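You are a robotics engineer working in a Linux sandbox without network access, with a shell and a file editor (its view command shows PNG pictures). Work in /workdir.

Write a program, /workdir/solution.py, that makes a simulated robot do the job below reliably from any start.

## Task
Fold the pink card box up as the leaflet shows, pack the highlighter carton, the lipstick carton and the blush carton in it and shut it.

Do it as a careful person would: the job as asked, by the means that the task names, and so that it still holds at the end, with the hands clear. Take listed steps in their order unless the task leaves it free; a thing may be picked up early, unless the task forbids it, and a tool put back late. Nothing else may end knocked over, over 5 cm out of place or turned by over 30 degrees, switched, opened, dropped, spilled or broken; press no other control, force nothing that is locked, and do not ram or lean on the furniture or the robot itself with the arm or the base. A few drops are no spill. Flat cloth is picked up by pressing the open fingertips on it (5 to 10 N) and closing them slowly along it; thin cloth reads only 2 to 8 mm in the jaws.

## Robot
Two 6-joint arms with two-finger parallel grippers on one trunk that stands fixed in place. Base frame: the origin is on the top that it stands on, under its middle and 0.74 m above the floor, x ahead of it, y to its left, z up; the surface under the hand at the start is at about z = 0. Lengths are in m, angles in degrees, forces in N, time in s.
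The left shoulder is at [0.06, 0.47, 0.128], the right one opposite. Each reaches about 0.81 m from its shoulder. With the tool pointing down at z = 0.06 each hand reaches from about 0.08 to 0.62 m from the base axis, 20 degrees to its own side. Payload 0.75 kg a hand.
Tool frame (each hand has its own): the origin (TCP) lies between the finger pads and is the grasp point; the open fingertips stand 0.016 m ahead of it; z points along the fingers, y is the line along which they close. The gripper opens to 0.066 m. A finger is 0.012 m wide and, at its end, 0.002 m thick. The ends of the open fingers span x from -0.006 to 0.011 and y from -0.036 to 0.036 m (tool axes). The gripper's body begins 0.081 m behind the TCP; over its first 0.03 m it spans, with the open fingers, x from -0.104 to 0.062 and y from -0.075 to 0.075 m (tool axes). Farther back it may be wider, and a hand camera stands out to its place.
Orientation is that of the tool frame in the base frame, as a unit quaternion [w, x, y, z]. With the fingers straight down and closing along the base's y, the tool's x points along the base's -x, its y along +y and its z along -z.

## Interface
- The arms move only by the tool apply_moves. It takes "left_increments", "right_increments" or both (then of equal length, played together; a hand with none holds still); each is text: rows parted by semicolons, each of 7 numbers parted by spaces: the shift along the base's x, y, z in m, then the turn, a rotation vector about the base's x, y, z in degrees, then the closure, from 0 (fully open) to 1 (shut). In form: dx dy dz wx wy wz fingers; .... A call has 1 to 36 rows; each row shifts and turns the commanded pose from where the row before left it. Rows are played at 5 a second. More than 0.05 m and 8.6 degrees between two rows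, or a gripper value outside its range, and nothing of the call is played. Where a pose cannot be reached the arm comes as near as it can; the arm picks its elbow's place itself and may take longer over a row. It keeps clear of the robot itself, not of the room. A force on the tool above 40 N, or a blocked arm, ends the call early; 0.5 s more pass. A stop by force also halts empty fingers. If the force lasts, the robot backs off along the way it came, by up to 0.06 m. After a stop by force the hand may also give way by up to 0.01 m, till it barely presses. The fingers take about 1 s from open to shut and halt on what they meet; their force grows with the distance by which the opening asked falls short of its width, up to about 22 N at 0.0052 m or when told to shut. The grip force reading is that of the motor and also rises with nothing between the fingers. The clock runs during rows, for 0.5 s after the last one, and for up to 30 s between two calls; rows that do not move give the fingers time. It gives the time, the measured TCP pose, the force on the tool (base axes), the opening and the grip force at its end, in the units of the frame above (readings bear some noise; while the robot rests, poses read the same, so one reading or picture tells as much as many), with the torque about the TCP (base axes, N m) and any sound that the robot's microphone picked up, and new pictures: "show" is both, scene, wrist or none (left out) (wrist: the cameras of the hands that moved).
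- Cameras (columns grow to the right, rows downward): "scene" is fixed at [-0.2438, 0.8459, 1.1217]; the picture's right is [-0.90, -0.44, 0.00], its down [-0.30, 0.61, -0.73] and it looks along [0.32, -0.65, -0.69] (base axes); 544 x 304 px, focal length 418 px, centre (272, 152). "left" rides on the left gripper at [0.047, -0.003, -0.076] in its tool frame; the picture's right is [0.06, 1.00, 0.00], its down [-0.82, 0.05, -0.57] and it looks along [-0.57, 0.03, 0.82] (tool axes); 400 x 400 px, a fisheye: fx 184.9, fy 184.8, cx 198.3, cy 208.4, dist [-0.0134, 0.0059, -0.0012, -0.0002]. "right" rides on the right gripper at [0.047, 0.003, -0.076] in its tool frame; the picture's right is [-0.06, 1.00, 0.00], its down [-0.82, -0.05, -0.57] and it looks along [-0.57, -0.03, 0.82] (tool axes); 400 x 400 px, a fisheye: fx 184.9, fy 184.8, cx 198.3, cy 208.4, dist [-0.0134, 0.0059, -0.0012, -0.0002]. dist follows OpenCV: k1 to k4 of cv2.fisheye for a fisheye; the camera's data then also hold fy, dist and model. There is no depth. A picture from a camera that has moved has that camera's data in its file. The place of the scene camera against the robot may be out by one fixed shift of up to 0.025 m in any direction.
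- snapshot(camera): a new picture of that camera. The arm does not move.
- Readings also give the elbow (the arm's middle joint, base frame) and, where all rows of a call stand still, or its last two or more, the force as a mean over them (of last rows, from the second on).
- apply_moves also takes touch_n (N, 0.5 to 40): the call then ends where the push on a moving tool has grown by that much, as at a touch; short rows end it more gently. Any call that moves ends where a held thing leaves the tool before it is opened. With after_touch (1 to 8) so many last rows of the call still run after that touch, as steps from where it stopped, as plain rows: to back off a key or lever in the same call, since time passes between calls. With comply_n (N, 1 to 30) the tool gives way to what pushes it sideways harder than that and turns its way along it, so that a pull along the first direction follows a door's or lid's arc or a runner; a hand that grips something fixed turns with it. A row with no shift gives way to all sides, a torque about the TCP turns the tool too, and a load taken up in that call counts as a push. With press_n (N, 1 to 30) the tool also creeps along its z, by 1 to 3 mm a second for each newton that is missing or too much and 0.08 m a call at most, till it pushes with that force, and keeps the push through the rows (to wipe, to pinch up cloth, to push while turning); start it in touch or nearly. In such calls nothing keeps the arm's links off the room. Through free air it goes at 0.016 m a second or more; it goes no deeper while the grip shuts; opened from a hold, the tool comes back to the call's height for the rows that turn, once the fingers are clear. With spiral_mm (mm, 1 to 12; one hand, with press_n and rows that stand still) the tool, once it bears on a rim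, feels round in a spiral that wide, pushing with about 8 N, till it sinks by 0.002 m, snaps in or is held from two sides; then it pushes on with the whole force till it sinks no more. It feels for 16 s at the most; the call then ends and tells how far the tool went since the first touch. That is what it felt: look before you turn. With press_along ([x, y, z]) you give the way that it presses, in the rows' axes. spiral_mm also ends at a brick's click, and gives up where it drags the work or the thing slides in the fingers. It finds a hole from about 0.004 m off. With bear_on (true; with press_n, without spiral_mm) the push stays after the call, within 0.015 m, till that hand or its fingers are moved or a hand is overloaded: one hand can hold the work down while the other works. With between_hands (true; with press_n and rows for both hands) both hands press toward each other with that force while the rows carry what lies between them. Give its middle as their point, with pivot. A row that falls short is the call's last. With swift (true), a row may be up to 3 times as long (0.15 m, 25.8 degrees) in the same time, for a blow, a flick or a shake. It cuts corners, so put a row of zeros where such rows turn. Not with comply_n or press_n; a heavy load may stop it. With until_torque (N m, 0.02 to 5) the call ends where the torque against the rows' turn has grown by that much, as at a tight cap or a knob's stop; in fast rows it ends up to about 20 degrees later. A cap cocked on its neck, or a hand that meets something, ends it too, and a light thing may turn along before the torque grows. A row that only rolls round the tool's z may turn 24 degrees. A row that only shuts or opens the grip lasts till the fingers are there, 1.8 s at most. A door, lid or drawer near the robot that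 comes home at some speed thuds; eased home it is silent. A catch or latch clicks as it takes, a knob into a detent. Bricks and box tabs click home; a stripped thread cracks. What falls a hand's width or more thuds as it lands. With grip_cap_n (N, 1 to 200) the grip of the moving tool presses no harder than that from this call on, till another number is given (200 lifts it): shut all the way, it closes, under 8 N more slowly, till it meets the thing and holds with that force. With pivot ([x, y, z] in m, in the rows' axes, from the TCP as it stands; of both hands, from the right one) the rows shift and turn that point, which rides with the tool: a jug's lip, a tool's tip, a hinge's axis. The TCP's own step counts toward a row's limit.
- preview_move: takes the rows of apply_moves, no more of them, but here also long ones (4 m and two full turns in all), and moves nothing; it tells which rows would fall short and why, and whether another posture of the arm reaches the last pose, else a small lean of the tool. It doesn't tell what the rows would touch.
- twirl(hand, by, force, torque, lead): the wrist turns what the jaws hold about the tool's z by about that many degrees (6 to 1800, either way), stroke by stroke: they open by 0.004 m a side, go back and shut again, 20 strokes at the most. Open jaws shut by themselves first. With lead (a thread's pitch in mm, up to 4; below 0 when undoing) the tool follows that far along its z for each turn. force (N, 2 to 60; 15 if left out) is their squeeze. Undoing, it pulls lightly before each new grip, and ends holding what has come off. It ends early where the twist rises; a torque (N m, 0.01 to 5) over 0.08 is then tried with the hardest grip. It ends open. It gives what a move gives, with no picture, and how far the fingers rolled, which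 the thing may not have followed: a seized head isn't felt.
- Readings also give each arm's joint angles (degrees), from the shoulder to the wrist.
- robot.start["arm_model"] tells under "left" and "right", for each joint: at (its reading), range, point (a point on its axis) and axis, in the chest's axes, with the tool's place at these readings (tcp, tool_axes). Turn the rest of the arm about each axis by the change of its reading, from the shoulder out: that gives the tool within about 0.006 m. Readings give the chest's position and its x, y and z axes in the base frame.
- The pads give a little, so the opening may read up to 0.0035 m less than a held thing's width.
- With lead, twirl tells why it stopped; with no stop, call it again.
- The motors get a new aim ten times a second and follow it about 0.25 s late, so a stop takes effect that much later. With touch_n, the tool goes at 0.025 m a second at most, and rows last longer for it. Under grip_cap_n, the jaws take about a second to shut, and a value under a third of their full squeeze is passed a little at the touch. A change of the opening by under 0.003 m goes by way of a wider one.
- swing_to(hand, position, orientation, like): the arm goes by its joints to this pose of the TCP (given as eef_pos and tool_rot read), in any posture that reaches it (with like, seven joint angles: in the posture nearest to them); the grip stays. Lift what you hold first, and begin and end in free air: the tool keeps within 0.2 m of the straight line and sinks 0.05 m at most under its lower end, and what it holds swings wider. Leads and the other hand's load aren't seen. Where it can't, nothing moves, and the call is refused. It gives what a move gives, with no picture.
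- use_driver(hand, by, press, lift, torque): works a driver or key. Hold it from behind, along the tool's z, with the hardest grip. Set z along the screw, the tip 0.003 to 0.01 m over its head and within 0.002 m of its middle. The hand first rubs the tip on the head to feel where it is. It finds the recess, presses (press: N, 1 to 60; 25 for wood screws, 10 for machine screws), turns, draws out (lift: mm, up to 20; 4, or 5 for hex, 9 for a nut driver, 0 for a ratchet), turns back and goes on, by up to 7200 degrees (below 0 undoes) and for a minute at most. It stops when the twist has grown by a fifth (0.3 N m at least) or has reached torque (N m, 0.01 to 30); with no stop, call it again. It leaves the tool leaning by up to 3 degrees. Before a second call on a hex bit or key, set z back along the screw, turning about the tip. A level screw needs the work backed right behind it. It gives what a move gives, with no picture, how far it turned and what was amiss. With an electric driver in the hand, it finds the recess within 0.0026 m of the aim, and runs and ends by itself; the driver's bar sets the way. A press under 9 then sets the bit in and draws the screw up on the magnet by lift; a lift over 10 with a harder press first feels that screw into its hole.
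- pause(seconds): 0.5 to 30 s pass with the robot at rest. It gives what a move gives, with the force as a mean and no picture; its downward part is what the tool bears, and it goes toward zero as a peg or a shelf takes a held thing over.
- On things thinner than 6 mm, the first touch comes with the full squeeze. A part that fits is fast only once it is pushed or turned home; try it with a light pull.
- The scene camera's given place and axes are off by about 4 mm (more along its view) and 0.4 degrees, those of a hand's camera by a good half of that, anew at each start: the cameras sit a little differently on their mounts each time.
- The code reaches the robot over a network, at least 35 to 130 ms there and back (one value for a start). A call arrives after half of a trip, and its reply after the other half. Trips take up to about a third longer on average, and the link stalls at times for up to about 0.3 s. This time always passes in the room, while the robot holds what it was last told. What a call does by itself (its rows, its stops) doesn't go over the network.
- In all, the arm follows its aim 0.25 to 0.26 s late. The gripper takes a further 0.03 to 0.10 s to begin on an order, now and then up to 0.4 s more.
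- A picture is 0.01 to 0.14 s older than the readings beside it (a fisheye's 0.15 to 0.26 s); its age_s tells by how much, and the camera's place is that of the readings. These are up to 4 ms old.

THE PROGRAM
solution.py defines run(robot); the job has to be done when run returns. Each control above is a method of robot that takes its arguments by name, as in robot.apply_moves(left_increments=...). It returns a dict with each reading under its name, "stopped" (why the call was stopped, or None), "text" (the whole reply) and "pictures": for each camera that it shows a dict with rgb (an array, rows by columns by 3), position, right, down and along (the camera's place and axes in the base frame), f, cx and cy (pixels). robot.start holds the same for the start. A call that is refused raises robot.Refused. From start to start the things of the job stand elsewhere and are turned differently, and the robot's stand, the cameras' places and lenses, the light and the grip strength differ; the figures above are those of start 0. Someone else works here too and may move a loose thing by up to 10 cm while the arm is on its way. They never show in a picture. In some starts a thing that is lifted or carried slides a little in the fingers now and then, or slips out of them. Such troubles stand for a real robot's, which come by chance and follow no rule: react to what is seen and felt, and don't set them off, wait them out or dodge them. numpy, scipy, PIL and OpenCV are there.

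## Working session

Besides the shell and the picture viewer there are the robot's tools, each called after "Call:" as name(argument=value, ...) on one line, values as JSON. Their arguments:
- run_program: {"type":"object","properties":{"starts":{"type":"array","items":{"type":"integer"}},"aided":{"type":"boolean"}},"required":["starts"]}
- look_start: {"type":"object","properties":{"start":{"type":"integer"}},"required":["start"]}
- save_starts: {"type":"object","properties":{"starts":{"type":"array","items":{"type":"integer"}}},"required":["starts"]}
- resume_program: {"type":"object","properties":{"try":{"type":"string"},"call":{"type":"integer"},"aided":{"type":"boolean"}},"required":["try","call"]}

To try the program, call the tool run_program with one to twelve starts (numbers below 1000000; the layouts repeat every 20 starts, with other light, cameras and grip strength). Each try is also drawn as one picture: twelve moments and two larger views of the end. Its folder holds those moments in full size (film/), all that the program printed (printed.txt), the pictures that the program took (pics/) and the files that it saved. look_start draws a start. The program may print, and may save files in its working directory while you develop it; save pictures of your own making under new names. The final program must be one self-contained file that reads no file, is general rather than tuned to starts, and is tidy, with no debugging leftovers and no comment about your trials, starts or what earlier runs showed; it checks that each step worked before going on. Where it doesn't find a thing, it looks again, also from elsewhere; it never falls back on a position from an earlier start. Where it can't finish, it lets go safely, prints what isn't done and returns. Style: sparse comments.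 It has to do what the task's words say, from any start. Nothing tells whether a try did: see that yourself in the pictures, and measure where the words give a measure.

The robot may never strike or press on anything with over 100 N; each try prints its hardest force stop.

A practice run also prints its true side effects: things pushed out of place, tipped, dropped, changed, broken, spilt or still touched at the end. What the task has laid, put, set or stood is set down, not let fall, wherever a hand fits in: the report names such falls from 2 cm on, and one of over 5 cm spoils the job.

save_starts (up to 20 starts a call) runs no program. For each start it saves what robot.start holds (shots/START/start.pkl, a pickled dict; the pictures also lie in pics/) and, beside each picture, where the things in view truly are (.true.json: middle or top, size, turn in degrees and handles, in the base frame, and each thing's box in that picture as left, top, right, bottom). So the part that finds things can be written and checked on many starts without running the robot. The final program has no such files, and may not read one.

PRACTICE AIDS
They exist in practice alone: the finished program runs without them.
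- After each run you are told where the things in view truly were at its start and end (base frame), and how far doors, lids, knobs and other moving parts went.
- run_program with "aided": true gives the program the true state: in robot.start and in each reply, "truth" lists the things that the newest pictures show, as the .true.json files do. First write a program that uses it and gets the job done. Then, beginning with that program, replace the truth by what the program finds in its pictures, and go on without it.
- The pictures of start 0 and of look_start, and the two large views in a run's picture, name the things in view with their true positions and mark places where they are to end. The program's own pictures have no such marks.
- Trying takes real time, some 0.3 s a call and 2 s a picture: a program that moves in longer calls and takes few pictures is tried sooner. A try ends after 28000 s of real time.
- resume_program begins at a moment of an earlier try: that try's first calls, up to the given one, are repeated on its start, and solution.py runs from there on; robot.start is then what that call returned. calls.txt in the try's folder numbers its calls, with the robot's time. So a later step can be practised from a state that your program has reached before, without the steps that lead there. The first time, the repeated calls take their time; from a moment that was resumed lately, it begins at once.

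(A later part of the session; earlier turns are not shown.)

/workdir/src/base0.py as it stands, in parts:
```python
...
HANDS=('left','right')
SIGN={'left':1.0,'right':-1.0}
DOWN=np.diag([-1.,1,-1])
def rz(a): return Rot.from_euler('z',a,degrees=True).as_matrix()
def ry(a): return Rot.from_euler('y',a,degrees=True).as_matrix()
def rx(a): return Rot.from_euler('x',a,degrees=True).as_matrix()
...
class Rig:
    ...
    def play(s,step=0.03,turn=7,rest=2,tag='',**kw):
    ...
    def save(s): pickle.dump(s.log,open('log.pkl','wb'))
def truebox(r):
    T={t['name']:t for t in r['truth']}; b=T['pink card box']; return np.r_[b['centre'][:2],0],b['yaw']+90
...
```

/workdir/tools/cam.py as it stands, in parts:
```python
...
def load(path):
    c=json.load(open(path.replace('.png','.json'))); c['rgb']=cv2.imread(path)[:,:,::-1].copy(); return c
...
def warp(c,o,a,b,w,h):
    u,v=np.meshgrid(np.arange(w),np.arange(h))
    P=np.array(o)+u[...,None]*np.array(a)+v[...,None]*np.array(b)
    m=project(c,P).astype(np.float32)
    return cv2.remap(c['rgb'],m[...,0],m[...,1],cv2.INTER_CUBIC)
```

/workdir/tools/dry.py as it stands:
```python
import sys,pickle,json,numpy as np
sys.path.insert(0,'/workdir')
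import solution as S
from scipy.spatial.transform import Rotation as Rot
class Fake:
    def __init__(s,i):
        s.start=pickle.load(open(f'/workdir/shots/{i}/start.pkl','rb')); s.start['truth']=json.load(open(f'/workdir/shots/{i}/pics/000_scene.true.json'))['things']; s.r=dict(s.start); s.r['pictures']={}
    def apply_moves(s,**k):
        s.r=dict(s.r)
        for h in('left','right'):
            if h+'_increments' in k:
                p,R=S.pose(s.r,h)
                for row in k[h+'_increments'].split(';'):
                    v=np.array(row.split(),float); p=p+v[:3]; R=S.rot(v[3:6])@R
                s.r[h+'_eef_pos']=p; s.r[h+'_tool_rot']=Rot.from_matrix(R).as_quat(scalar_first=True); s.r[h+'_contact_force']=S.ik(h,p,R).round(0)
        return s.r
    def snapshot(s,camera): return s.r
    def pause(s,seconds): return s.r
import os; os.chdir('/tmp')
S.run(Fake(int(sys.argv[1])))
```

Call:
run_program(starts=[0], aided=true)

```text
start 0: the program ran to its end; ended at 100 s after 45 calls; force stops 0; side effects: none; picture: runs/003_start0/film.png
truly, at the start (base frame, m): pink card box middle [0.155, -0.057, 0.001], turned -113.0 degrees; highlighter carton middle [0.01, -0.301, 0.017], turned -92.0 degrees; pink card box inside top [0.157, -0.058, 0.003], turned -113.0 degrees; lipstick carton middle [0.097, -0.313, 0.019], turned -103.0 degrees; blush carton middle [0.184, -0.324, 0.017], turned -106.0 degrees; white wash cloth middle [0.305, -0.492, 0.019], its own corners [[0.378, -0.444, 0.003], [0.371, -0.555, 0.003], [0.236, -0.451, 0.003], [0.378, -0.417, 0.013]], 36% lying open; pink card box right lid wing middle [0.282, -0.227, 0.001], turned to 0.0 degrees (shut 90.0, open 0.0); lilac tray middle [0.44, -0.755, 0.018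], turned -90.0 degrees; narrow work board middle [0.097, -0.313, 0.004], turned -98.0 degrees; white tray middle [0.125, -0.712, 0.018], turned -90.0 degrees; pink card box right back ear middle [0.194, -0.201, 0.001], turned to 0.0 degrees (shut 90.0, open 0.0); pink card box lid flap middle [0.397, -0.16, 0.001], turned to 0.0 degrees (shut 90.0, open 0.0); pink card box lid middle [0.32, -0.127, 0.001], turned to -0.0 degrees (shut 90.0, open 0.0)
truly, at the end (base frame, m): pink card box middle [0.088, -0.027, 0.001], turned -104.0 degrees; highlighter carton middle [0.01, -0.301, 0.017], turned -92.0 degrees; pink card box inside top [0.089, -0.027, 0.003], turned -104.0 degrees; lipstick carton middle [0.097, -0.313, 0.019], turned -103.0 degrees; blush carton middle [0.184, -0.324, 0.017], turned -106.0 degrees; pink card box lid middle [0.262, -0.069, 0.001], turned to -0.0 degrees (shut 90.0, open 0.0); pink card box back wall middle [0.177, -0.048, 0.001], turned to 0.0 degrees (shut 90.0, open 0.0); pink card box right lid wing middle [0.24, -0.174, 0.001], turned to 0.2 degrees (shut 90.0, open 0.0); pink card box lid flap middle [0.343, -0.089, 0.001], turned to 0.3 degrees (shut 90.0, open 0.0); pink card box left lid wing middle [0.291, 0.034, 0.001], turned to 0.2 degrees (shut 90.0, open 0.0); pink card box right back ear middle [0.149, -0.162, 0.001], turned to 0.2 degrees (shut 90.0, open 0.0); pink card box left back ear middle [0.204, 0.066, 0.001], turned to 0.1 degrees (shut 90.0, open 0.0); pink card box left side middle [0.116, 0.088, 0.001], turned to 0.0 degrees (shut 90.0, open 0.0); pink card box right side middle [0.06, -0.141, 0.001], turned to 0.0 degrees (shut 90.0, open 0.0); pink card box left front ear middle [0.026, 0.109, 0.001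], turned to 0.1 degrees (shut 90.0, open 0.0); pink card box front wall middle [-0.002, -0.005, 0.001], turned to -0.0 degrees (shut 90.0, open 0.0)
truly, parts that move: pink card box right lid wing turns from 90 (shut) to 0 (open) degrees: 0 at the start, 0 to 0.2 on the way, 0.2 at the end; pink card box right back ear turns from 90 (shut) to 0 (open) degrees: 0 at the start, 0 to 0.2 on the way, 0.2 at the end; pink card box lid flap turns from 90 (shut) to 0 (open) degrees: 0 at the start, 0 to 0.3 on the way, 0.3 at the end; pink card box lid turns from 90 (shut) to 0 (open) degrees: -0 at the start, -0 to -0 on the way, -0 at the end; pink card box left side turns from 90 (shut) to 0 (open) degrees: -0 at the start, -0 to -0 on the way, 0 at the end; pink card box left back ear turns from 90 (shut) to 0 (open) degrees: 0 at the start, 0 to 0.1 on the way, 0.1 at the end; pink card box left front ear turns from 90 (shut) to 0 (open) degrees: -0 at the start, -0 to 0.1 on the way, 0.1 at the end; pink card box left lid wing turns from 90 (shut) to 0 (open) degrees: 0 at the start, 0 to 0.2 on the way, 0.2 at the end
 0.5] w[-0.3  0.2 -5.6] F[-0.62, -18.73, 4.84] o65.7  
     T box [0.088, -0.027, 0.001] yaw -104.0 tilt 0
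#38  t=86.9 | r p[200.6 -54.6  48.6] e[ 0.6 -4.6 -1.4] w[-0.9 -0.5  0.1] F[-1.09, -3.7, 0.5] o65.7  
     T box [0.088, -0.027, 0.001] yaw -104.0 tilt 0
#40  t=91.2 | r p[199.8 -54.   48.8] e[-0.2 -4.  -1.2] w[-1.9  0.5  0.5] F[-1.53, -4.4, -0.29] o65.7  
     T box [0.088, -0.027, 0.001] yaw -104.0 tilt 0
#42  t=97.0 | r p[199.4 -54.   42.7] e[-0.6 -4.  -7.3] w[-1.1 -0.1 -0.3] F[0.71, 2.41, -1.22] o65.7  
     T box [0.088, -0.027, 0.001] yaw -104.0 tilt 0
#44  t=100.2 | r p[233.2 -67.7  42.6] e[ 33.2 -17.7  -7.4] w[ -0.9  -0.6 -75. ] F[0.6, -0.7, -0.2] o22.6 stopped in row 13 (right hand): the arm was blocked (hand on the other arm); the commanded pose is now the measured one ['stops so far: 1', 'stopped in row 13 (right hand): the arm was blocked (hand on the other arm); the commanded pose is now the measured one']
     T box [0.088, -0.027, 0.001] yaw -104.0 tilt 0
..........
```

```bash
cd /workdir; ls runs; grep -v '^$' runs/003*/printed.txt | grep -v ' T '| cut -c1-220; ls runs/003*/pics/*.png | xargs -n1 basename | tr '\n' ' '
```

```text
002_start0
003_start0
#0 start t=0.0 | l p[396.1 470.7 246.2] e[0. 0. 0.] w[0. 0. 0.] F[0.0, 0.6, 0.9] o66.0 | r p[ 348.4 -482.8  251.2] e[0. 0. 0.] w[0. 0. 0.] F[0.4, 0.2, -0.2] o66.0  
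[-0.8612 -0.0913  0.5   ]
#1  t=2.8 | l p[297.7 252.1 201. ] e[-2.3  2.1  1. ] w[0.4 0.1 0.2] F[-2.93, 2.28, -1.08] o66.0  
#2 leaf t=5.8 | l p[544.5 146.1 243.4] e[-0.8  1.8 -5.3] w[0.7 0.5 0.3] F[-5.07, 4.4, -2.02] o66.0  
#3 leaf t=7.4 | l p[500.5 139.6 155.8] e[ -0.    0.  -14.9] w[1.3 0.9 0.2] F[6.46, -5.94, -0.43] o66.0  
#4 leaf t=9.0 | l p[457.4 137.1  91.1] e[-0.9  2.  -6. ] w[0.9 0.2 0.4] F[2.79, -3.76, -0.08] o66.0  
UNREACH left [0.5468 0.0257 0.2297] None
#5 leaf t=11.2 | l p[515.2   6.2 166.2] e[ 0.4  0.9 -4.5] w[ 0.6 -0.1  0.3] F[-5.46, 8.09, -1.62] o66.0  
#6 leaf t=12.9 | l p[470.5   3.5  76.4] e[ -2.    2.7 -20.7] w[1.9 0.8 0.2] F[6.17, -9.64, -1.69] o66.0  
#7  t=15.9 | l p[301.5 197.6 196.3] e[ 1.5 -2.4 -3.7] w[ 0.4  0.2 -0.1] F[4.0, -4.77, 1.03] o66.0  
#8 blank t=18.9 | l p[200.2 -73.9 196.3] e[-0.8  2.6 -3.7] w[0.8 0.  0. ] F[-1.47, 6.58, -0.96] o66.0  
#9 blank t=21.3 | l p[ 338.9 -133.1   94.5] e[-0.2  2.  -5.5] w[ 0.6 -0.   0. ] F[-4.24, 10.16, -1.3] o66.0  
#10 blank t=23.1 | l p[364.9 -61.6  17.8] e[ -5.5  -0.1 -12.2] w[0.8 0.8 0.1] F[4.23, -8.89, 0.0] o66.0  
#11 blank t=25.2 | l p[ 413.2 -109.1   25. ] e[-0.7  3.5 -5. ] w[ 0.5 -0.  -0.1] F[-4.79, 9.83, 0.55] o66.0  
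#12 blank t=27.4 | l p[287.4   7.7  18.8] e[ -2.6   2.5 -11.2] w[1.2 0.9 0.1] F[2.5, -5.92, -2.34] o66.0  
#13 blank t=29.4 | l p[166.2 -26.1  99.4] e[-0.5  3.3 -0.6] w[-0.1  0.  -0.3] F[-1.56, 6.48, -0.75] o66.0  
#14 blank t=31.4 | l p[115.   82.9  24.9] e[-0.1  3.5 -5.1] w[1.2 0.2 0.2] F[1.09, -5.73, -2.56] o66.0  
#15 blank t=33.5 | l p[107.1  11.   29.9] e[ 0.9  3.8 -0.1] w[0.2 0.1 0.5] F[-0.52, 5.81, 0.03] o66.0  
#16  t=36.9 | l p[299.3 249.3 197. ] e[-0.7 -0.7 -3. ] w[ 0.7  0.9 -0.1] F[0.9, -0.83, -2.95] o66.0  
#17  t=39.7 | r p[ 296.3 -252.7  198.7] e[-3.7 -2.7 -1.3] w[-0.5 -0.   0.1] F[-2.91, -2.75, -1.18] o66.0  
#18 leaf t=42.7 | r p[ 569.8 -138.1  242.7] e[-1.8  0.6 -7.5] w[-0.8  0.6 -0.1] F[-5.6, -4.24, -1.97] o66.0  
#19 leaf t=44.4 | r p[ 526.7 -144.   155. ] e[ -0.2  -0.5 -17.3] w[-1.5  1.3 -0.4] F[6.27, 5.18, -0.53] o66.0  
#20 leaf t=46.0 | r p[ 483.  -151.3   85. ] e[ -1.6  -3.3 -13.7] w[-1.3  0.8 -0.4] F[5.22, 4.7, -1.98] o66.0  
UNREACH right [ 0.5574 -0.0045  0.2502] None
#21 leaf t=48.2 | r p[510.6 -11.3 164.9] e[-2.  -2.1 -7.4] w[-0.7 -0.  -0.2] F[-5.33, -6.63, -0.88] o66.0  
#22 leaf t=49.8 | r p[468.9 -16.6  78.1] e[ -1.5  -2.9 -20.6] w[-1.9  1.  -0.3] F[5.23, 7.75, -1.63] o66.0  
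#23  t=52.8 | r p[ 302.4 -197.2  194.7] e[ 2.4  2.8 -5.3] w[-0.3  0.1  0.1] F[4.03, 4.23, 0.42] o66.0  
#24 blank t=55.0 | r p[200.1 -78.7 198.1] e[-0.9 -2.2 -1.9] w[-0.3  0.  -0.1] F[-1.7, -4.65, -1.44] o66.0  
#25 blank t=57.5 | r p[ 338.6 -136.6  100.9] e[-0.5 -1.5  0.9] w[ 0.2 -0.  -0.3] F[0.17, -0.29, 2.07] o66.0  
#26 blank t=59.3 | r p[ 306.9 -210.9   25.6] e[-0.9 -2.1 -4.4] w[-0.5  0.6 -0.2] F[3.93, 4.01, -1.59] o66.0  
#27 blank t=61.3 | r p[ 372.  -206.8   28.7] e[-2.8 -2.2 -1.3] w[-0.2 -0.3 -0.1] F[-3.83, -3.08, 0.13] o66.0  
#28 blank t=63.5 | r p[ 204.6 -200.4   27.4] e[ 0.5 -3.1 -2.6] w[-0.4  0.2 -0. ] F[2.14, 4.38, -1.12] o66.0  
#29 blank t=65.5 | r p[143.2 -88.8  99.1] e[-0.1 -4.2 -0.9] w[ 0.1  0.  -0.2] F[-1.09, -4.36, -0.92] o66.0  
#30 blank t=67.6 | r p[  29.9 -125.7   30. ] e[ 0.7 -2.6  0. ] w[-0.1 -0.2 -0.1] F[-0.56, 2.89, 0.46] o66.0  
#31 blank t=69.6 | r p[ 74.1 -71.7  29.1] e[-0.8 -5.2 -0.9] w[-0.   0.2 -0. ] F[-0.27, -4.53, 0.14] o66.0  
#32  t=73.0 | r p[ 299.3 -250.4  197.4] e[-0.7 -0.4 -2.6] w[-0.2  0.2  0.1] F[-0.93, -0.78, -2.4] o66.0  
#33  t=76.4 | l p[200.2  49.5 168.5] e[0.2 0.1 3.3] w[-0.2  0.2 -0.2] F[0.73, 0.13, 1.7] o66.0  
#34  t=79.8 | r p[216.8 -64.4  51.3] e[ 16.8 -14.4   1.3] w[-0.3  0.  -5.5] F[-0.85, -18.82, 5.82] o0.0  
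#36  t=82.6 | r p[217.3 -63.7  50.5] e[ 17.3 -13.7   0.5] w[-0.3  0.2 -5.6] F[-0.62, -18.73, 4.84] o65.7  
#38  t=86.9 | r p[200.6 -54.6  48.6] e[ 0.6 -4.6 -1.4] w[-0.9 -0.5  0.1] F[-1.09, -3.7, 0.5] o65.7  
#40  t=91.2 | r p[199.8 -54.   48.8] e[-0.2 -4.  -1.2] w[-1.9  0.5  0.5] F[-1.53, -4.4, -0.29] o65.7  
#42  t=97.0 | r p[199.4 -54.   42.7] e[-0.6 -4.  -7.3] w[-1.1 -0.1 -0.3] F[0.71, 2.41, -1.22] o65.7  
#44  t=100.2 | r p[233.2 -67.7  42.6] e[ 33.2 -17.7  -7.4] w[ -0.9  -0.6 -75. ] F[0.6, -0.7, -0.2] o22.6 stopped in row 13 (right hand): the arm was blocked (hand on the other arm); the commanded pose is now the measured
..........
000_left.png 000_right.png 000_scene.png 002_left.png 004_left.png 005_left.png 006_left.png 008_left.png 010_left.png 012_left.png 013_left.png 014_left.png 016_left.png 017_left.png 018_left.png 020_left.png 024_right.png 026_right.png 027_right.png 028_right.png 030_right.png 032_right.png 034_right.png 035_right.png 036_right.png 038_right.png 039_right.png 040_right.png 042_right.png 048_left.png 050_left.png 053_left.png 055_left.png 058_left.png 060_left.png 
```

```bash
cd /workdir; cat > tools/leaf.py <<'EOF'
import sys; sys.path.insert(0,'tools')
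from cam import *
L=pickle.load(open('runs/003_start0/log.pkl','rb'))
A=np.array([0.4486,0.2025,0]);u=np.array([0.0444,-0.4188,0]);u/=np.linalg.norm(u);back=np.array([-u[1],u[0],0]);up=back*0.5+[0,0,0.866]
ims=[]
for r in L:
    if r['tag']=='leaf':
        c=list(r['pictures'].values())[0]
        R=np.array([c['right'],c['down'],c['along']]).T
        z=R@[0,-0.3,1]; z/=np.linalg.norm(z); x=-R[:,0]; y=np.cross(z,x); f=400
        ims.append(warp(c,c['position']+z-x*200/f-y*200/f,x/f,y/f,400,400)[:,:,::-1])
ims+=[ims[0]*0]*2
cv2.imwrite('v/a.png',np.vstack([np.hstack(ims[i*4:i*4+4]) for i in range(3)]))
ims=[cv2.resize(list(r['pictures'].values())[0]['rgb'][::-1,::-1,::-1],None,fx=1.4,fy=1.4) for r in L if r['tag']=='grip']
cv2.imwrite('v/b.png',(np.vstack([np.hstack(ims[i*3:i*3+3]) for i in range(2)])/255.)**0.6*255)
ims=[list(r['pictures'].values())[0]['rgb'][:,:,::-1] for r in L if r['tag']=='blank']
cv2.imwrite('v/c.png',np.vstack([np.hstack(ims[i*4:i*4+4]) for i in range(4)]))
EOF
python3 tools/leaf.py; grep -B1 ' T ' runs/003*/printed.txt | cut -c1-50 | grep -v '^--' | paste - - | awk '{print $1,$2,$(NF-7),$(NF-6),$(NF-5),$(NF-2)}' | head -18
```

```text
#0 start T box [0.155, yaw
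#2 leaf T box [0.155, yaw
#3 leaf T box [0.155, yaw
#4 leaf T box [0.155, yaw
#5 leaf T box [0.155, yaw
#6 leaf T box [0.155, yaw
#8 blank T box [0.155, yaw
#9 blank T box [0.155, yaw
#10 blank T box [0.156, yaw
#11 blank T box [0.157, yaw
#12 blank T box [0.088, yaw
#13 blank T box [0.088, yaw
#14 blank T box [0.088, yaw
#15 blank T box [0.088, yaw
#18 leaf T box [0.088, yaw
#19 leaf T box [0.088, yaw
#20 leaf T box [0.088, yaw
#21 leaf T box [0.088, yaw[ WARN:0@0.343] global loadsave.cpp:1063 imwrite_ Unsupported depth image for selected encoder is fallbacked to CV_8U.
```

View /workdir/v/a.png

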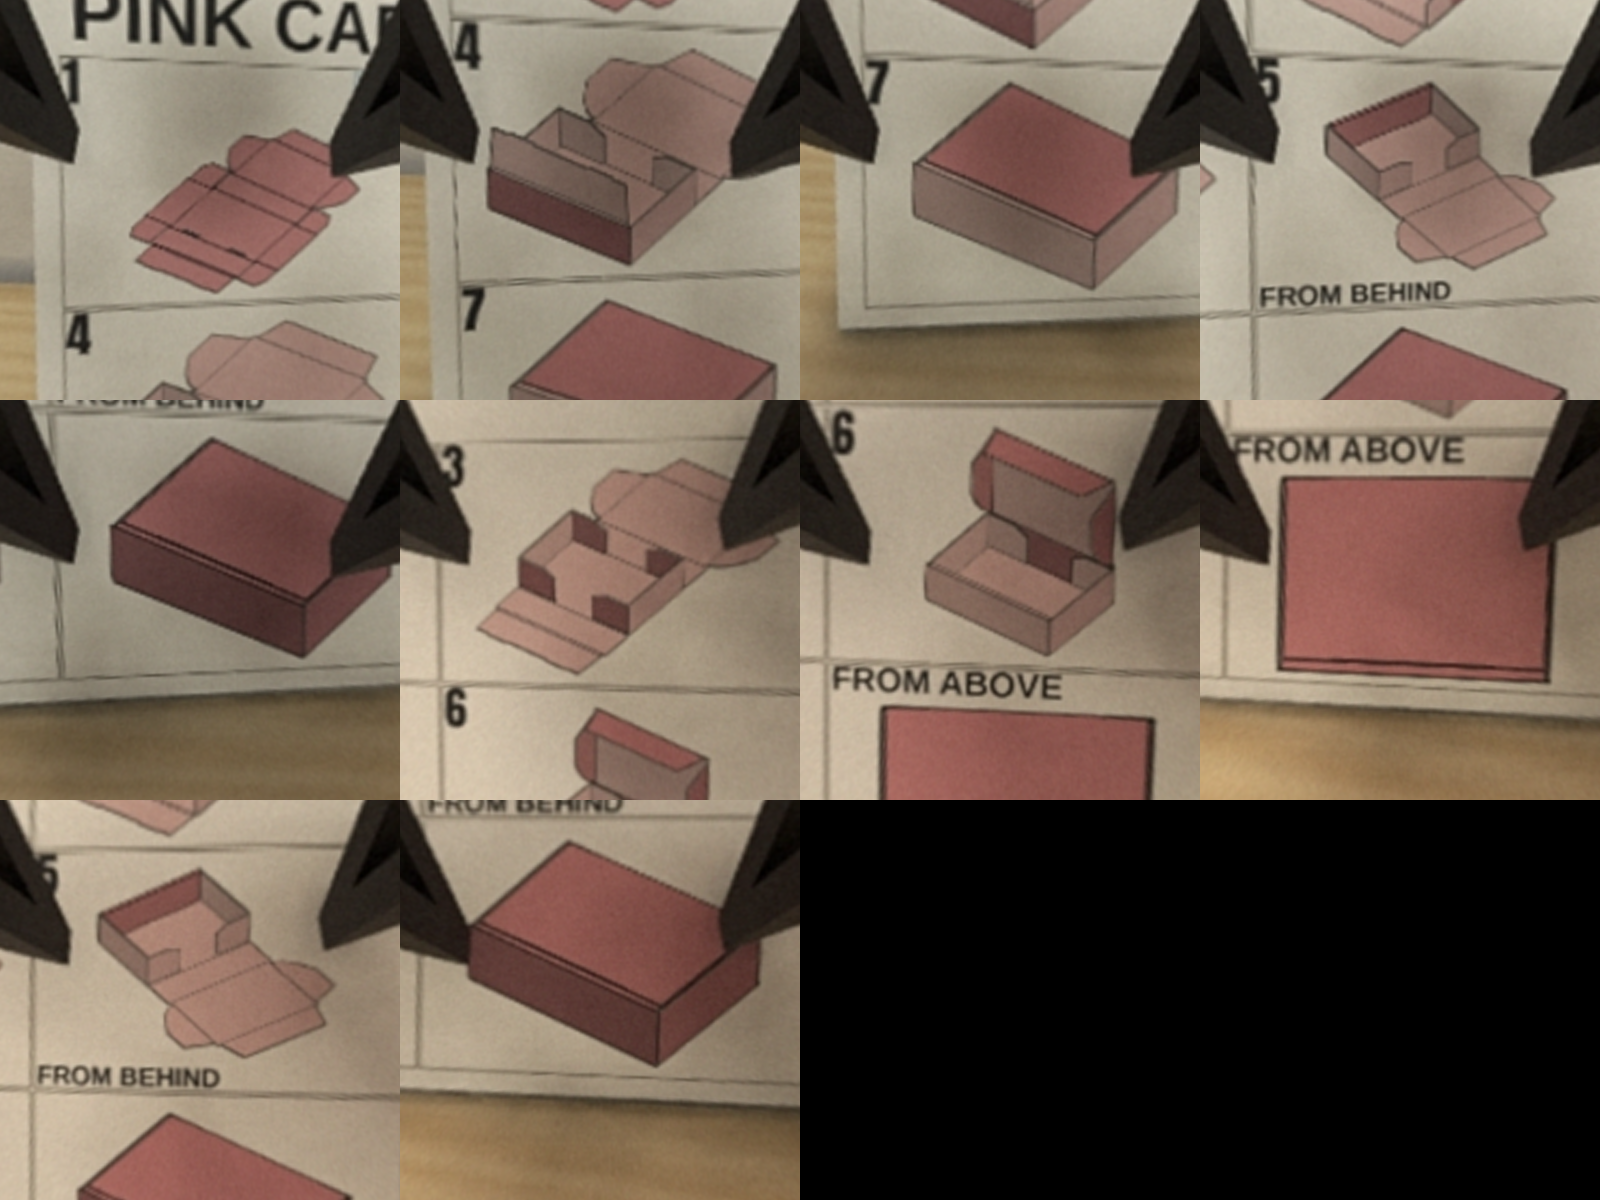

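View /workdir/v/b.png

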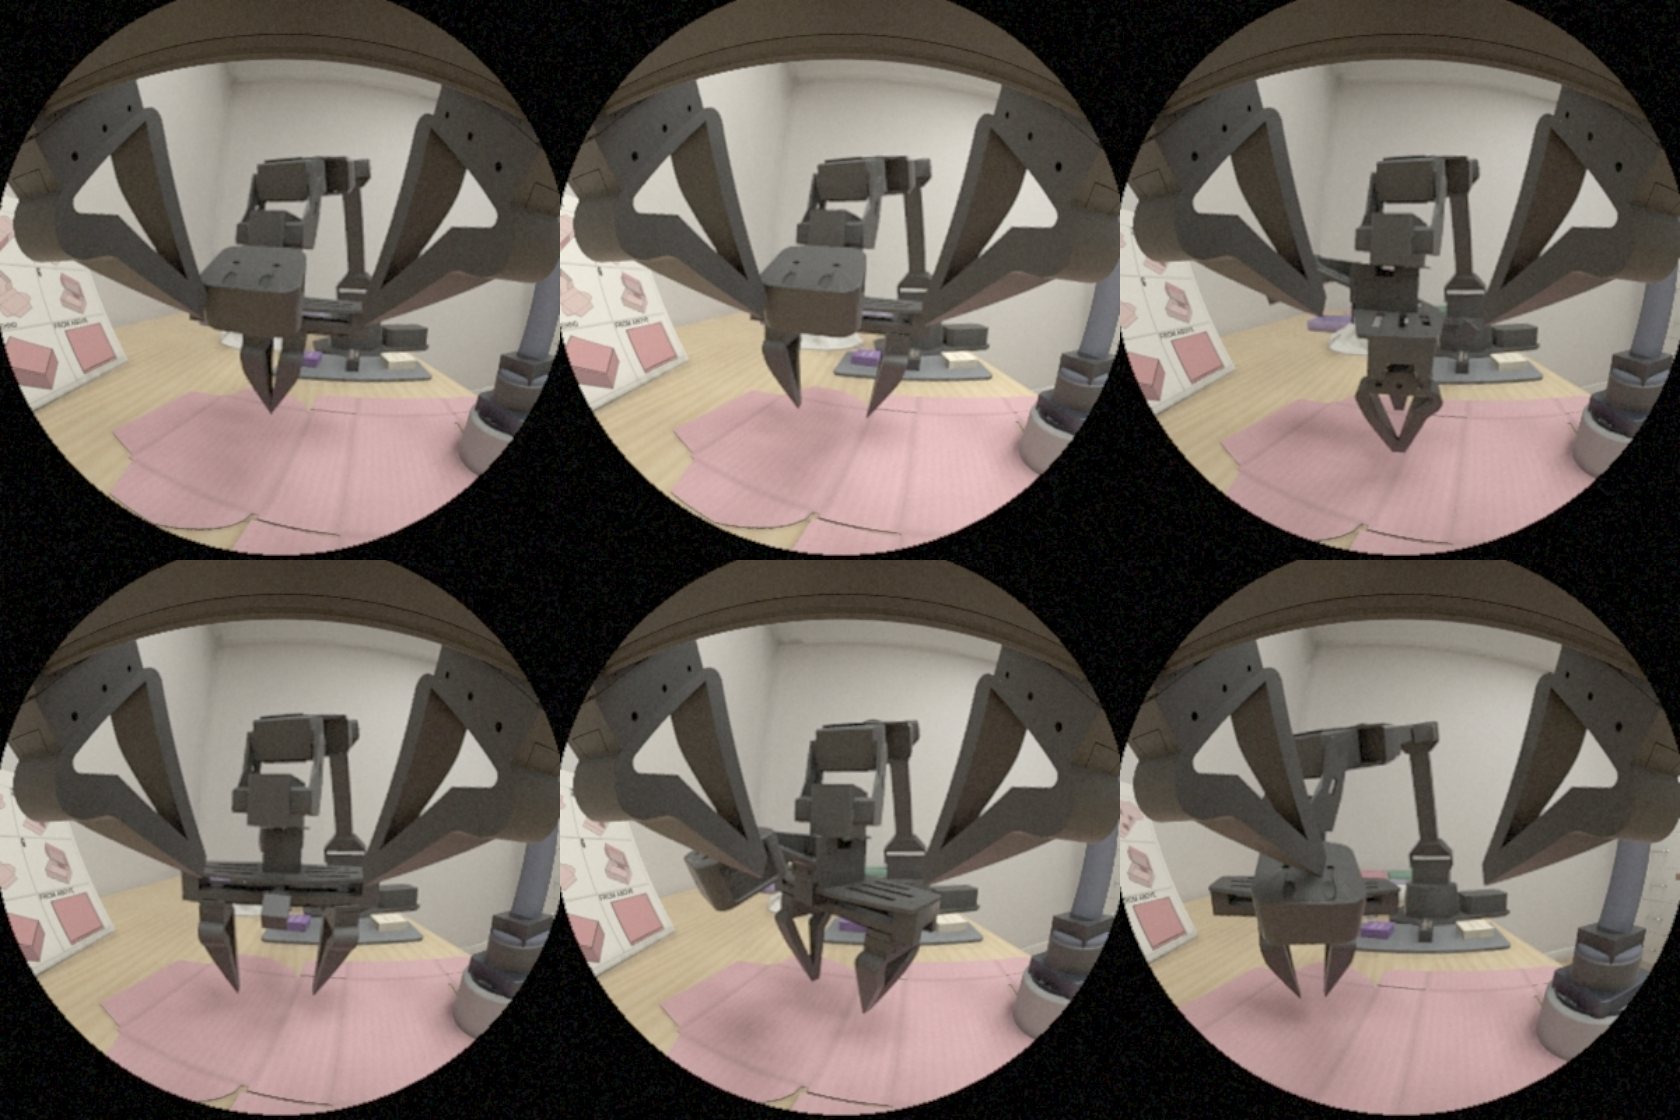

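View /workdir/v/c.png

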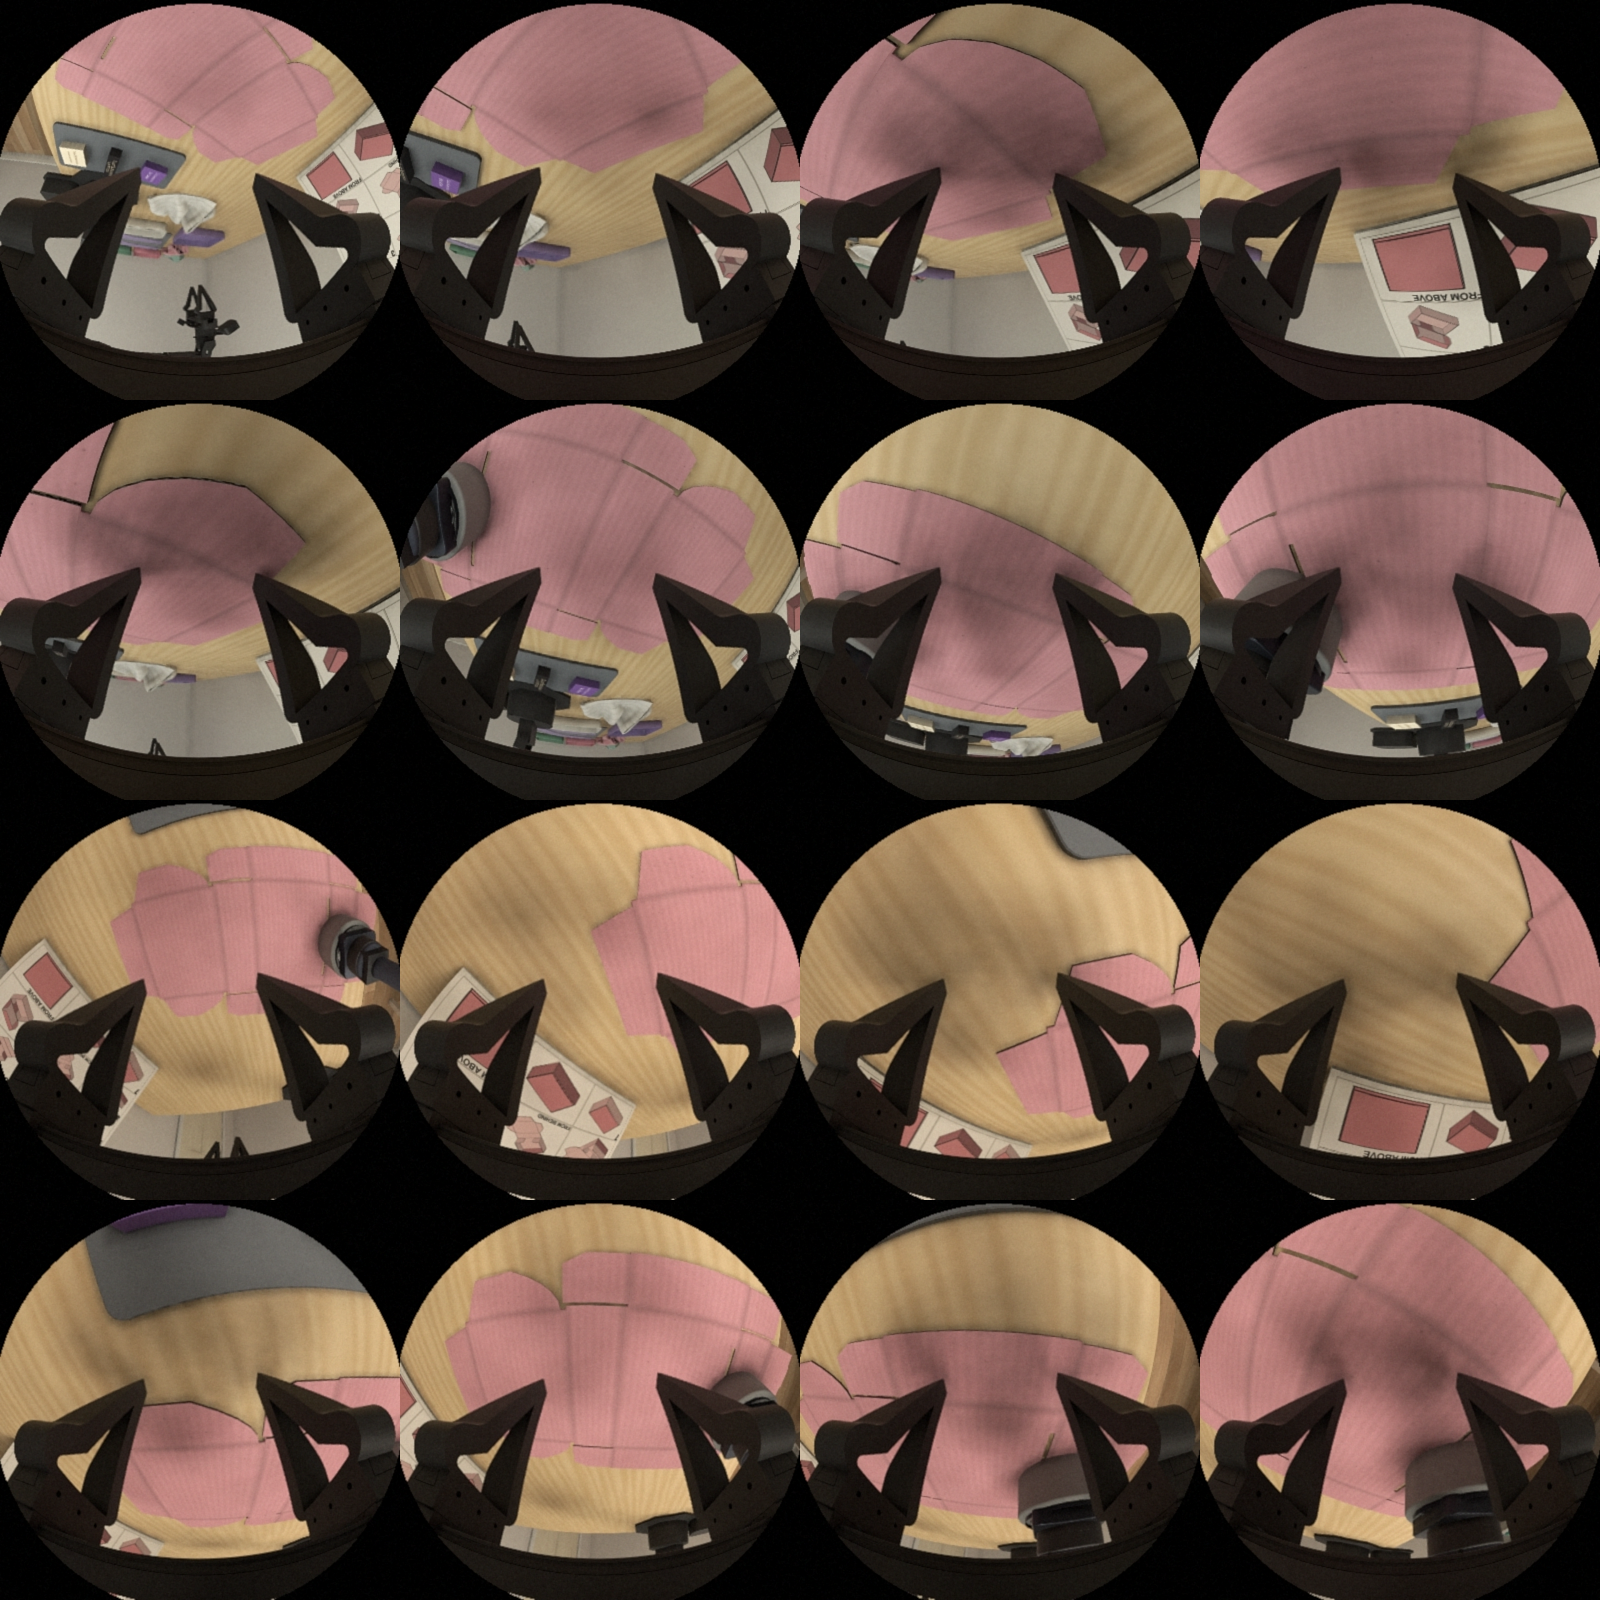

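```bash
cd /workdir
cat > tools/truthfit.py <<'EOF'
import json,numpy as np,pickle,glob
from scipy.optimize import least_squares
obs=[]
def add(T):
    obs.append({(n[14:],k):np.array(t[k] if k!='handles' else t[k][0])[:2] for n,t in T.items() if n.startswith('pink') for k in('centre','pivot','handles','top') if k in t})
for i in range(20):
    T={}
    for c in ['scene','left','right']:
        for t in json.load(open(f'/workdir/shots/{i}/pics/000_{c}.true.json'))['things']: T[t['name']]=t
    if i==0:
        for r in pickle.load(open('runs/002_start0/log.pkl','rb'))+pickle.load(open('runs/003_start0/log.pkl','rb'))[:9]:
            for t in r.get('truth',[]): T[t['name']]=t
    add(T)
T={}
for r in pickle.load(open('runs/003_start0/log.pkl','rb'))[13:]:
    for t in r.get('truth',[]): T[t['name']]=t
add(T)
def key(k): return (k[0].replace('left ','').replace('right ',''),k[1]),(-1 if 'right' in k[0] else 1 if 'left' in k[0] else 0)
keys=sorted({key(k)[0] for o in obs for k in o})
def f(x):
    P=x[:2*len(keys)].reshape(-1,2);Q=x[2*len(keys):].reshape(-1,3);r=[]
    for o,q in zip(obs,Q):
        R=np.array([[np.cos(q[2]),-np.sin(q[2])],[np.sin(q[2]),np.cos(q[2])]])
        for k,v in o.items():
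            kk,s=key(k); p=P[keys.index(kk)]*[1,s]*(kk!=('','centre')); r+=list(R@p+q[:2]-v*1000)
    return np.r_[r,P.ravel()*1e-6,Q[:,2]*1e-3]
x0=np.r_[np.ravel([[150 if 'lid' in k[0] else 0,100] for k in keys]),np.ravel([[160,-30,0]]*len(obs))]
s=least_squares(f,x0)
for k,p in zip(keys,s.x[:2*len(keys)].reshape(-1,2)): print(k,p.round(2))
Q=s.x[2*len(keys):].reshape(-1,3)*[1,1,180/np.pi]; print(Q[[0,-1]],s.fun.std()); np.save('v/truepose.npy',Q)
EOF
python3 tools/truthfit.py
cat > tools/rect.py <<'EOF'
import sys; sys.path.insert(0,'tools')
from cam import *
L=pickle.load(open('runs/003_start0/log.pkl','rb'))
Q=np.load('v/truepose.npy'); ims=[]
for r in L:
    if r['n'] in (13,24,29,30) and r['tag']=='blank':
        c=list(r['pictures'].values())[0]; q=Q[-1]; a=np.radians(q[2]); ex=np.array([np.cos(a),np.sin(a),0]); ey=np.array([-ex[1],ex[0],0]); o=np.r_[q[:2]/1000,0.0025]
        k=1600; m=warp(c,o-ex*0.2+ey*0.17,ex/k,-ey/k,int(0.52*k),int(0.34*k))[:,:,::-1].copy()
        for x in (-124,-118,-65.5,65.5,118.3,240.7,285): cv2.line(m,(int((x+200)*1.6),0),(int((x+200)*1.6),600),(255,0,0))
        for y in (-144,-91,91,144): cv2.line(m,(0,int((170-y)*1.6)),(900,int((170-y)*1.6)),(255,0,0))
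        ims.append(m)
cv2.imwrite('v/a.png',np.vstack([np.hstack(ims[:2]),np.hstack(ims[2:])]))
EOF
python3 tools/rect.py
```

```text
('', 'centre') [0. 0.]
('back ear', 'centre') [ 91.48 117.26]
('back ear', 'handles') [113.4  111.68]
('back ear', 'pivot') [ 62.82 117.93]
('back wall', 'centre') [92.15  0.  ]
('back wall', 'pivot') [65.66  0.  ]
('front ear', 'centre') [-91.98 117.04]
('front ear', 'handles') [-114.7   111.49]
('front ear', 'pivot') [-62.76 117.9 ]
('front wall', 'centre') [-92.27  -0.  ]
('front wall', 'pivot') [-65.37   0.  ]
('inner wall', 'centre') [-149.98   -0.  ]
('inner wall', 'handles') [-167.45    0.  ]
('inner wall', 'pivot') [-124.13   -0.  ]
('inside', 'top') [1.65 0.  ]
('lid', 'centre') [179.49  -0.  ]
('lid', 'pivot') [118.36   0.  ]
('lid flap', 'centre') [262.68  -0.  ]
('lid flap', 'handles') [277.69   0.  ]
('lid flap', 'pivot') [240.76   0.  ]
('lid wing', 'centre') [182.82 106.84]
('lid wing', 'handles') [195.6 124.2]
('lid wing', 'pivot') [179.76  87.22]
('side', 'centre') [-3.0000e-02  1.1754e+02]
('side', 'pivot') [8.000e-02 9.106e+01]
('wall top', 'centre') [-120.98    0.  ]
('wall top', 'pivot') [-117.82   -0.  ]
[[155.05907024 -57.50537514 -22.93663407]
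 [ 87.64264025 -26.9867639  -13.66374403]] 0.559737189774203
```

View /workdir/v/a.png

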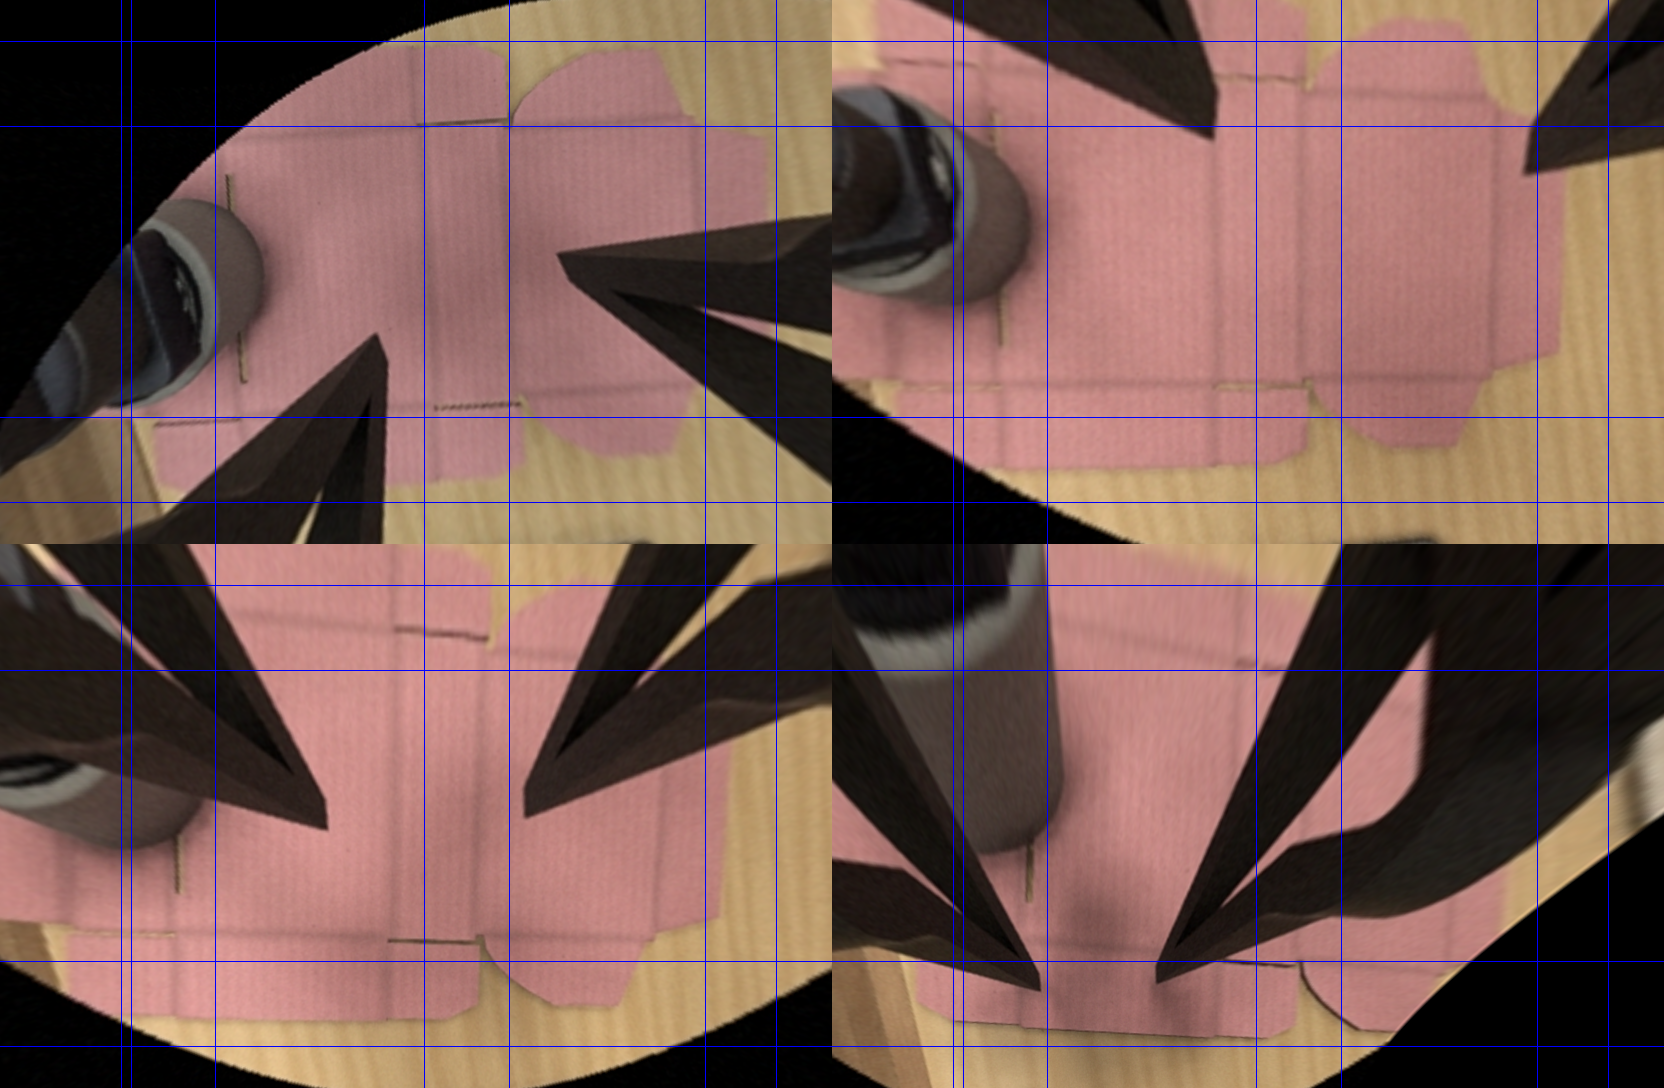

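```bash
cd /workdir; cat > exp/e3.py <<'EOF'
def main(rig):
    c,yaw=truebox(rig.r); c=np.array([0.2,-0.03,0])
    for h in HANDS:
        s=SIGN[h]
        rig.play(**{h:[([0.3,0.25*s,0.2],rz(-30*s)@DOWN,0)]})
        for bx,by,z,az,tilt,side,roll in ((0.05,0.14,0.2,70,0,0,0),(0.05,0.06,0.12,70,0,0,0),(0.03,0.05,0.12,80,0,0,70),(0.05,0.03,0.12,80,20,0,150),(0.03,0.0,0.1,80,40,0,150),(0.03,0.0,0.1,80,40,0,80),
                  (0.05,-0.04,0.12,80,30,0,0),(0.12,0.02,0.1,80,20,0,-70),(0.1,0.02,0.08,80,40,0,-90),(0.1,0.02,0.1,80,25,0,-150),(0.12,0.06,0.1,70,10,25,-30),(0.05,0.08,0.1,70,10,-25,30),(0.17,0.1,0.08,60,0,0,0),(-0.07,0.1,0.08,90,0,0,0),(-0.05,0.05,0.07,90,10,0,-60),(0.05,0.14,0.2,70,0,0,0)):
            rig.play(**{h:[(c+[bx,by*s,z],rz(-az*s)@ry(-tilt)@rx(side*s)@rz(roll*s)@DOWN,0)]},show='wrist',tag='blank',rest=3)
        rig.play(**{h:[([0.3,0.35*s,0.2],rz(-30*s)@DOWN,1)]},rest=5,show='wrist',tag='shut')
EOF
cat src/base0.py exp/e3.py > solution.py; python3 tools/dry.py 17 | grep -v '^$' | sed 's/ e\[.*w\[[^]]*\]//' | cut -c1-150 | grep -v ' T ' | head -22
```

```text
#0 start t=0.0 | l p[395.2 469.6 203.3] F[-0.7, -0.2, -0.7] o66.0  
#1  t=0.0 | l p[300. 250. 200.] F[ 43.  -6. 102.   0.  84.  13.] o66.0  
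#2 blank t=0.0 | l p[250. 110. 200.] F[62.  9. 83.  0. 87. -8.] o66.0  
#3 blank t=0.0 | l p[250.  30. 120.] F[67. 26. 74.  0. 80. -3.] o66.0  
#4 blank t=0.0 | l p[230.  20. 120.] F[69. 26. 74. -0. 80. 59.] o66.0  
#5 blank t=0.0 | l p[250.  -0. 120.] F[ 66.  19.  88.   6.  54. 134.] o66.0  
#6 blank t=0.0 | l p[230. -30. 100.] F[ 68.  16. 103.  20.  22. 123.] o66.0  
#7 blank t=0.0 | l p[230. -30. 100.] F[ 68.  16. 103.  20.  22.  53.] o66.0  
#8 blank t=0.0 | l p[250. -70. 120.] F[ 69.  26.  79.   8.  46. -15.] o66.0  
#9 blank t=0.0 | l p[320. -10. 100.] F[ 59.  28.  77.   8.  56. -95.] o66.0  
#10 blank t=0.0 | l p[300. -10.  80.] F[  58.   20.  101.   35.   25. -139.] o66.0  
UNREACH left [ 0.3  -0.01  0.1 ] [  60.4128   23.271    86.0134   11.0728   47.5352 -175.4007]
#11 blank t=0.0 | l p[320.  30. 100.] F[ 69.  26.  82. -28.  64. -18.] o66.0  
#12 blank t=0.0 | l p[250.  50. 100.] F[54. 21. 90. 29. 69.  2.] o66.0  
#13 blank t=0.0 | l p[370.  70.  80.] F[52. 33. 70.  0. 77. -8.] o66.0  
#14 blank t=0.0 | l p[130.  70.  80.] F[ 80.  15. 100.   0.  66. -10.] o66.0  
#15 blank t=0.0 | l p[150.  20.  70.] F[ 78.  19.  96.   3.  55. -74.] o66.0  
#16 blank t=0.0 | l p[250. 110. 200.] F[62.  9. 83.  0. 87. -8.] o66.0  
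#17 shut t=0.0 | l p[300. 350. 200.] F[ 27. -17. 113.   0.  84.  -3.] o66.0  
#18  t=0.0 | r p[ 300. -250.  200.] F[ 43.  -6. 102.   0.  84.  13.] o66.0  
#19 blank t=0.0 | r p[ 250. -170.  200.] F[ 58.  -1.  96.   0.  84. -12.] o66.0  
#20 blank t=0.0 | r p[250. -90. 120.] F[63. 15. 91.  0. 74. -7.] o66.0  
```

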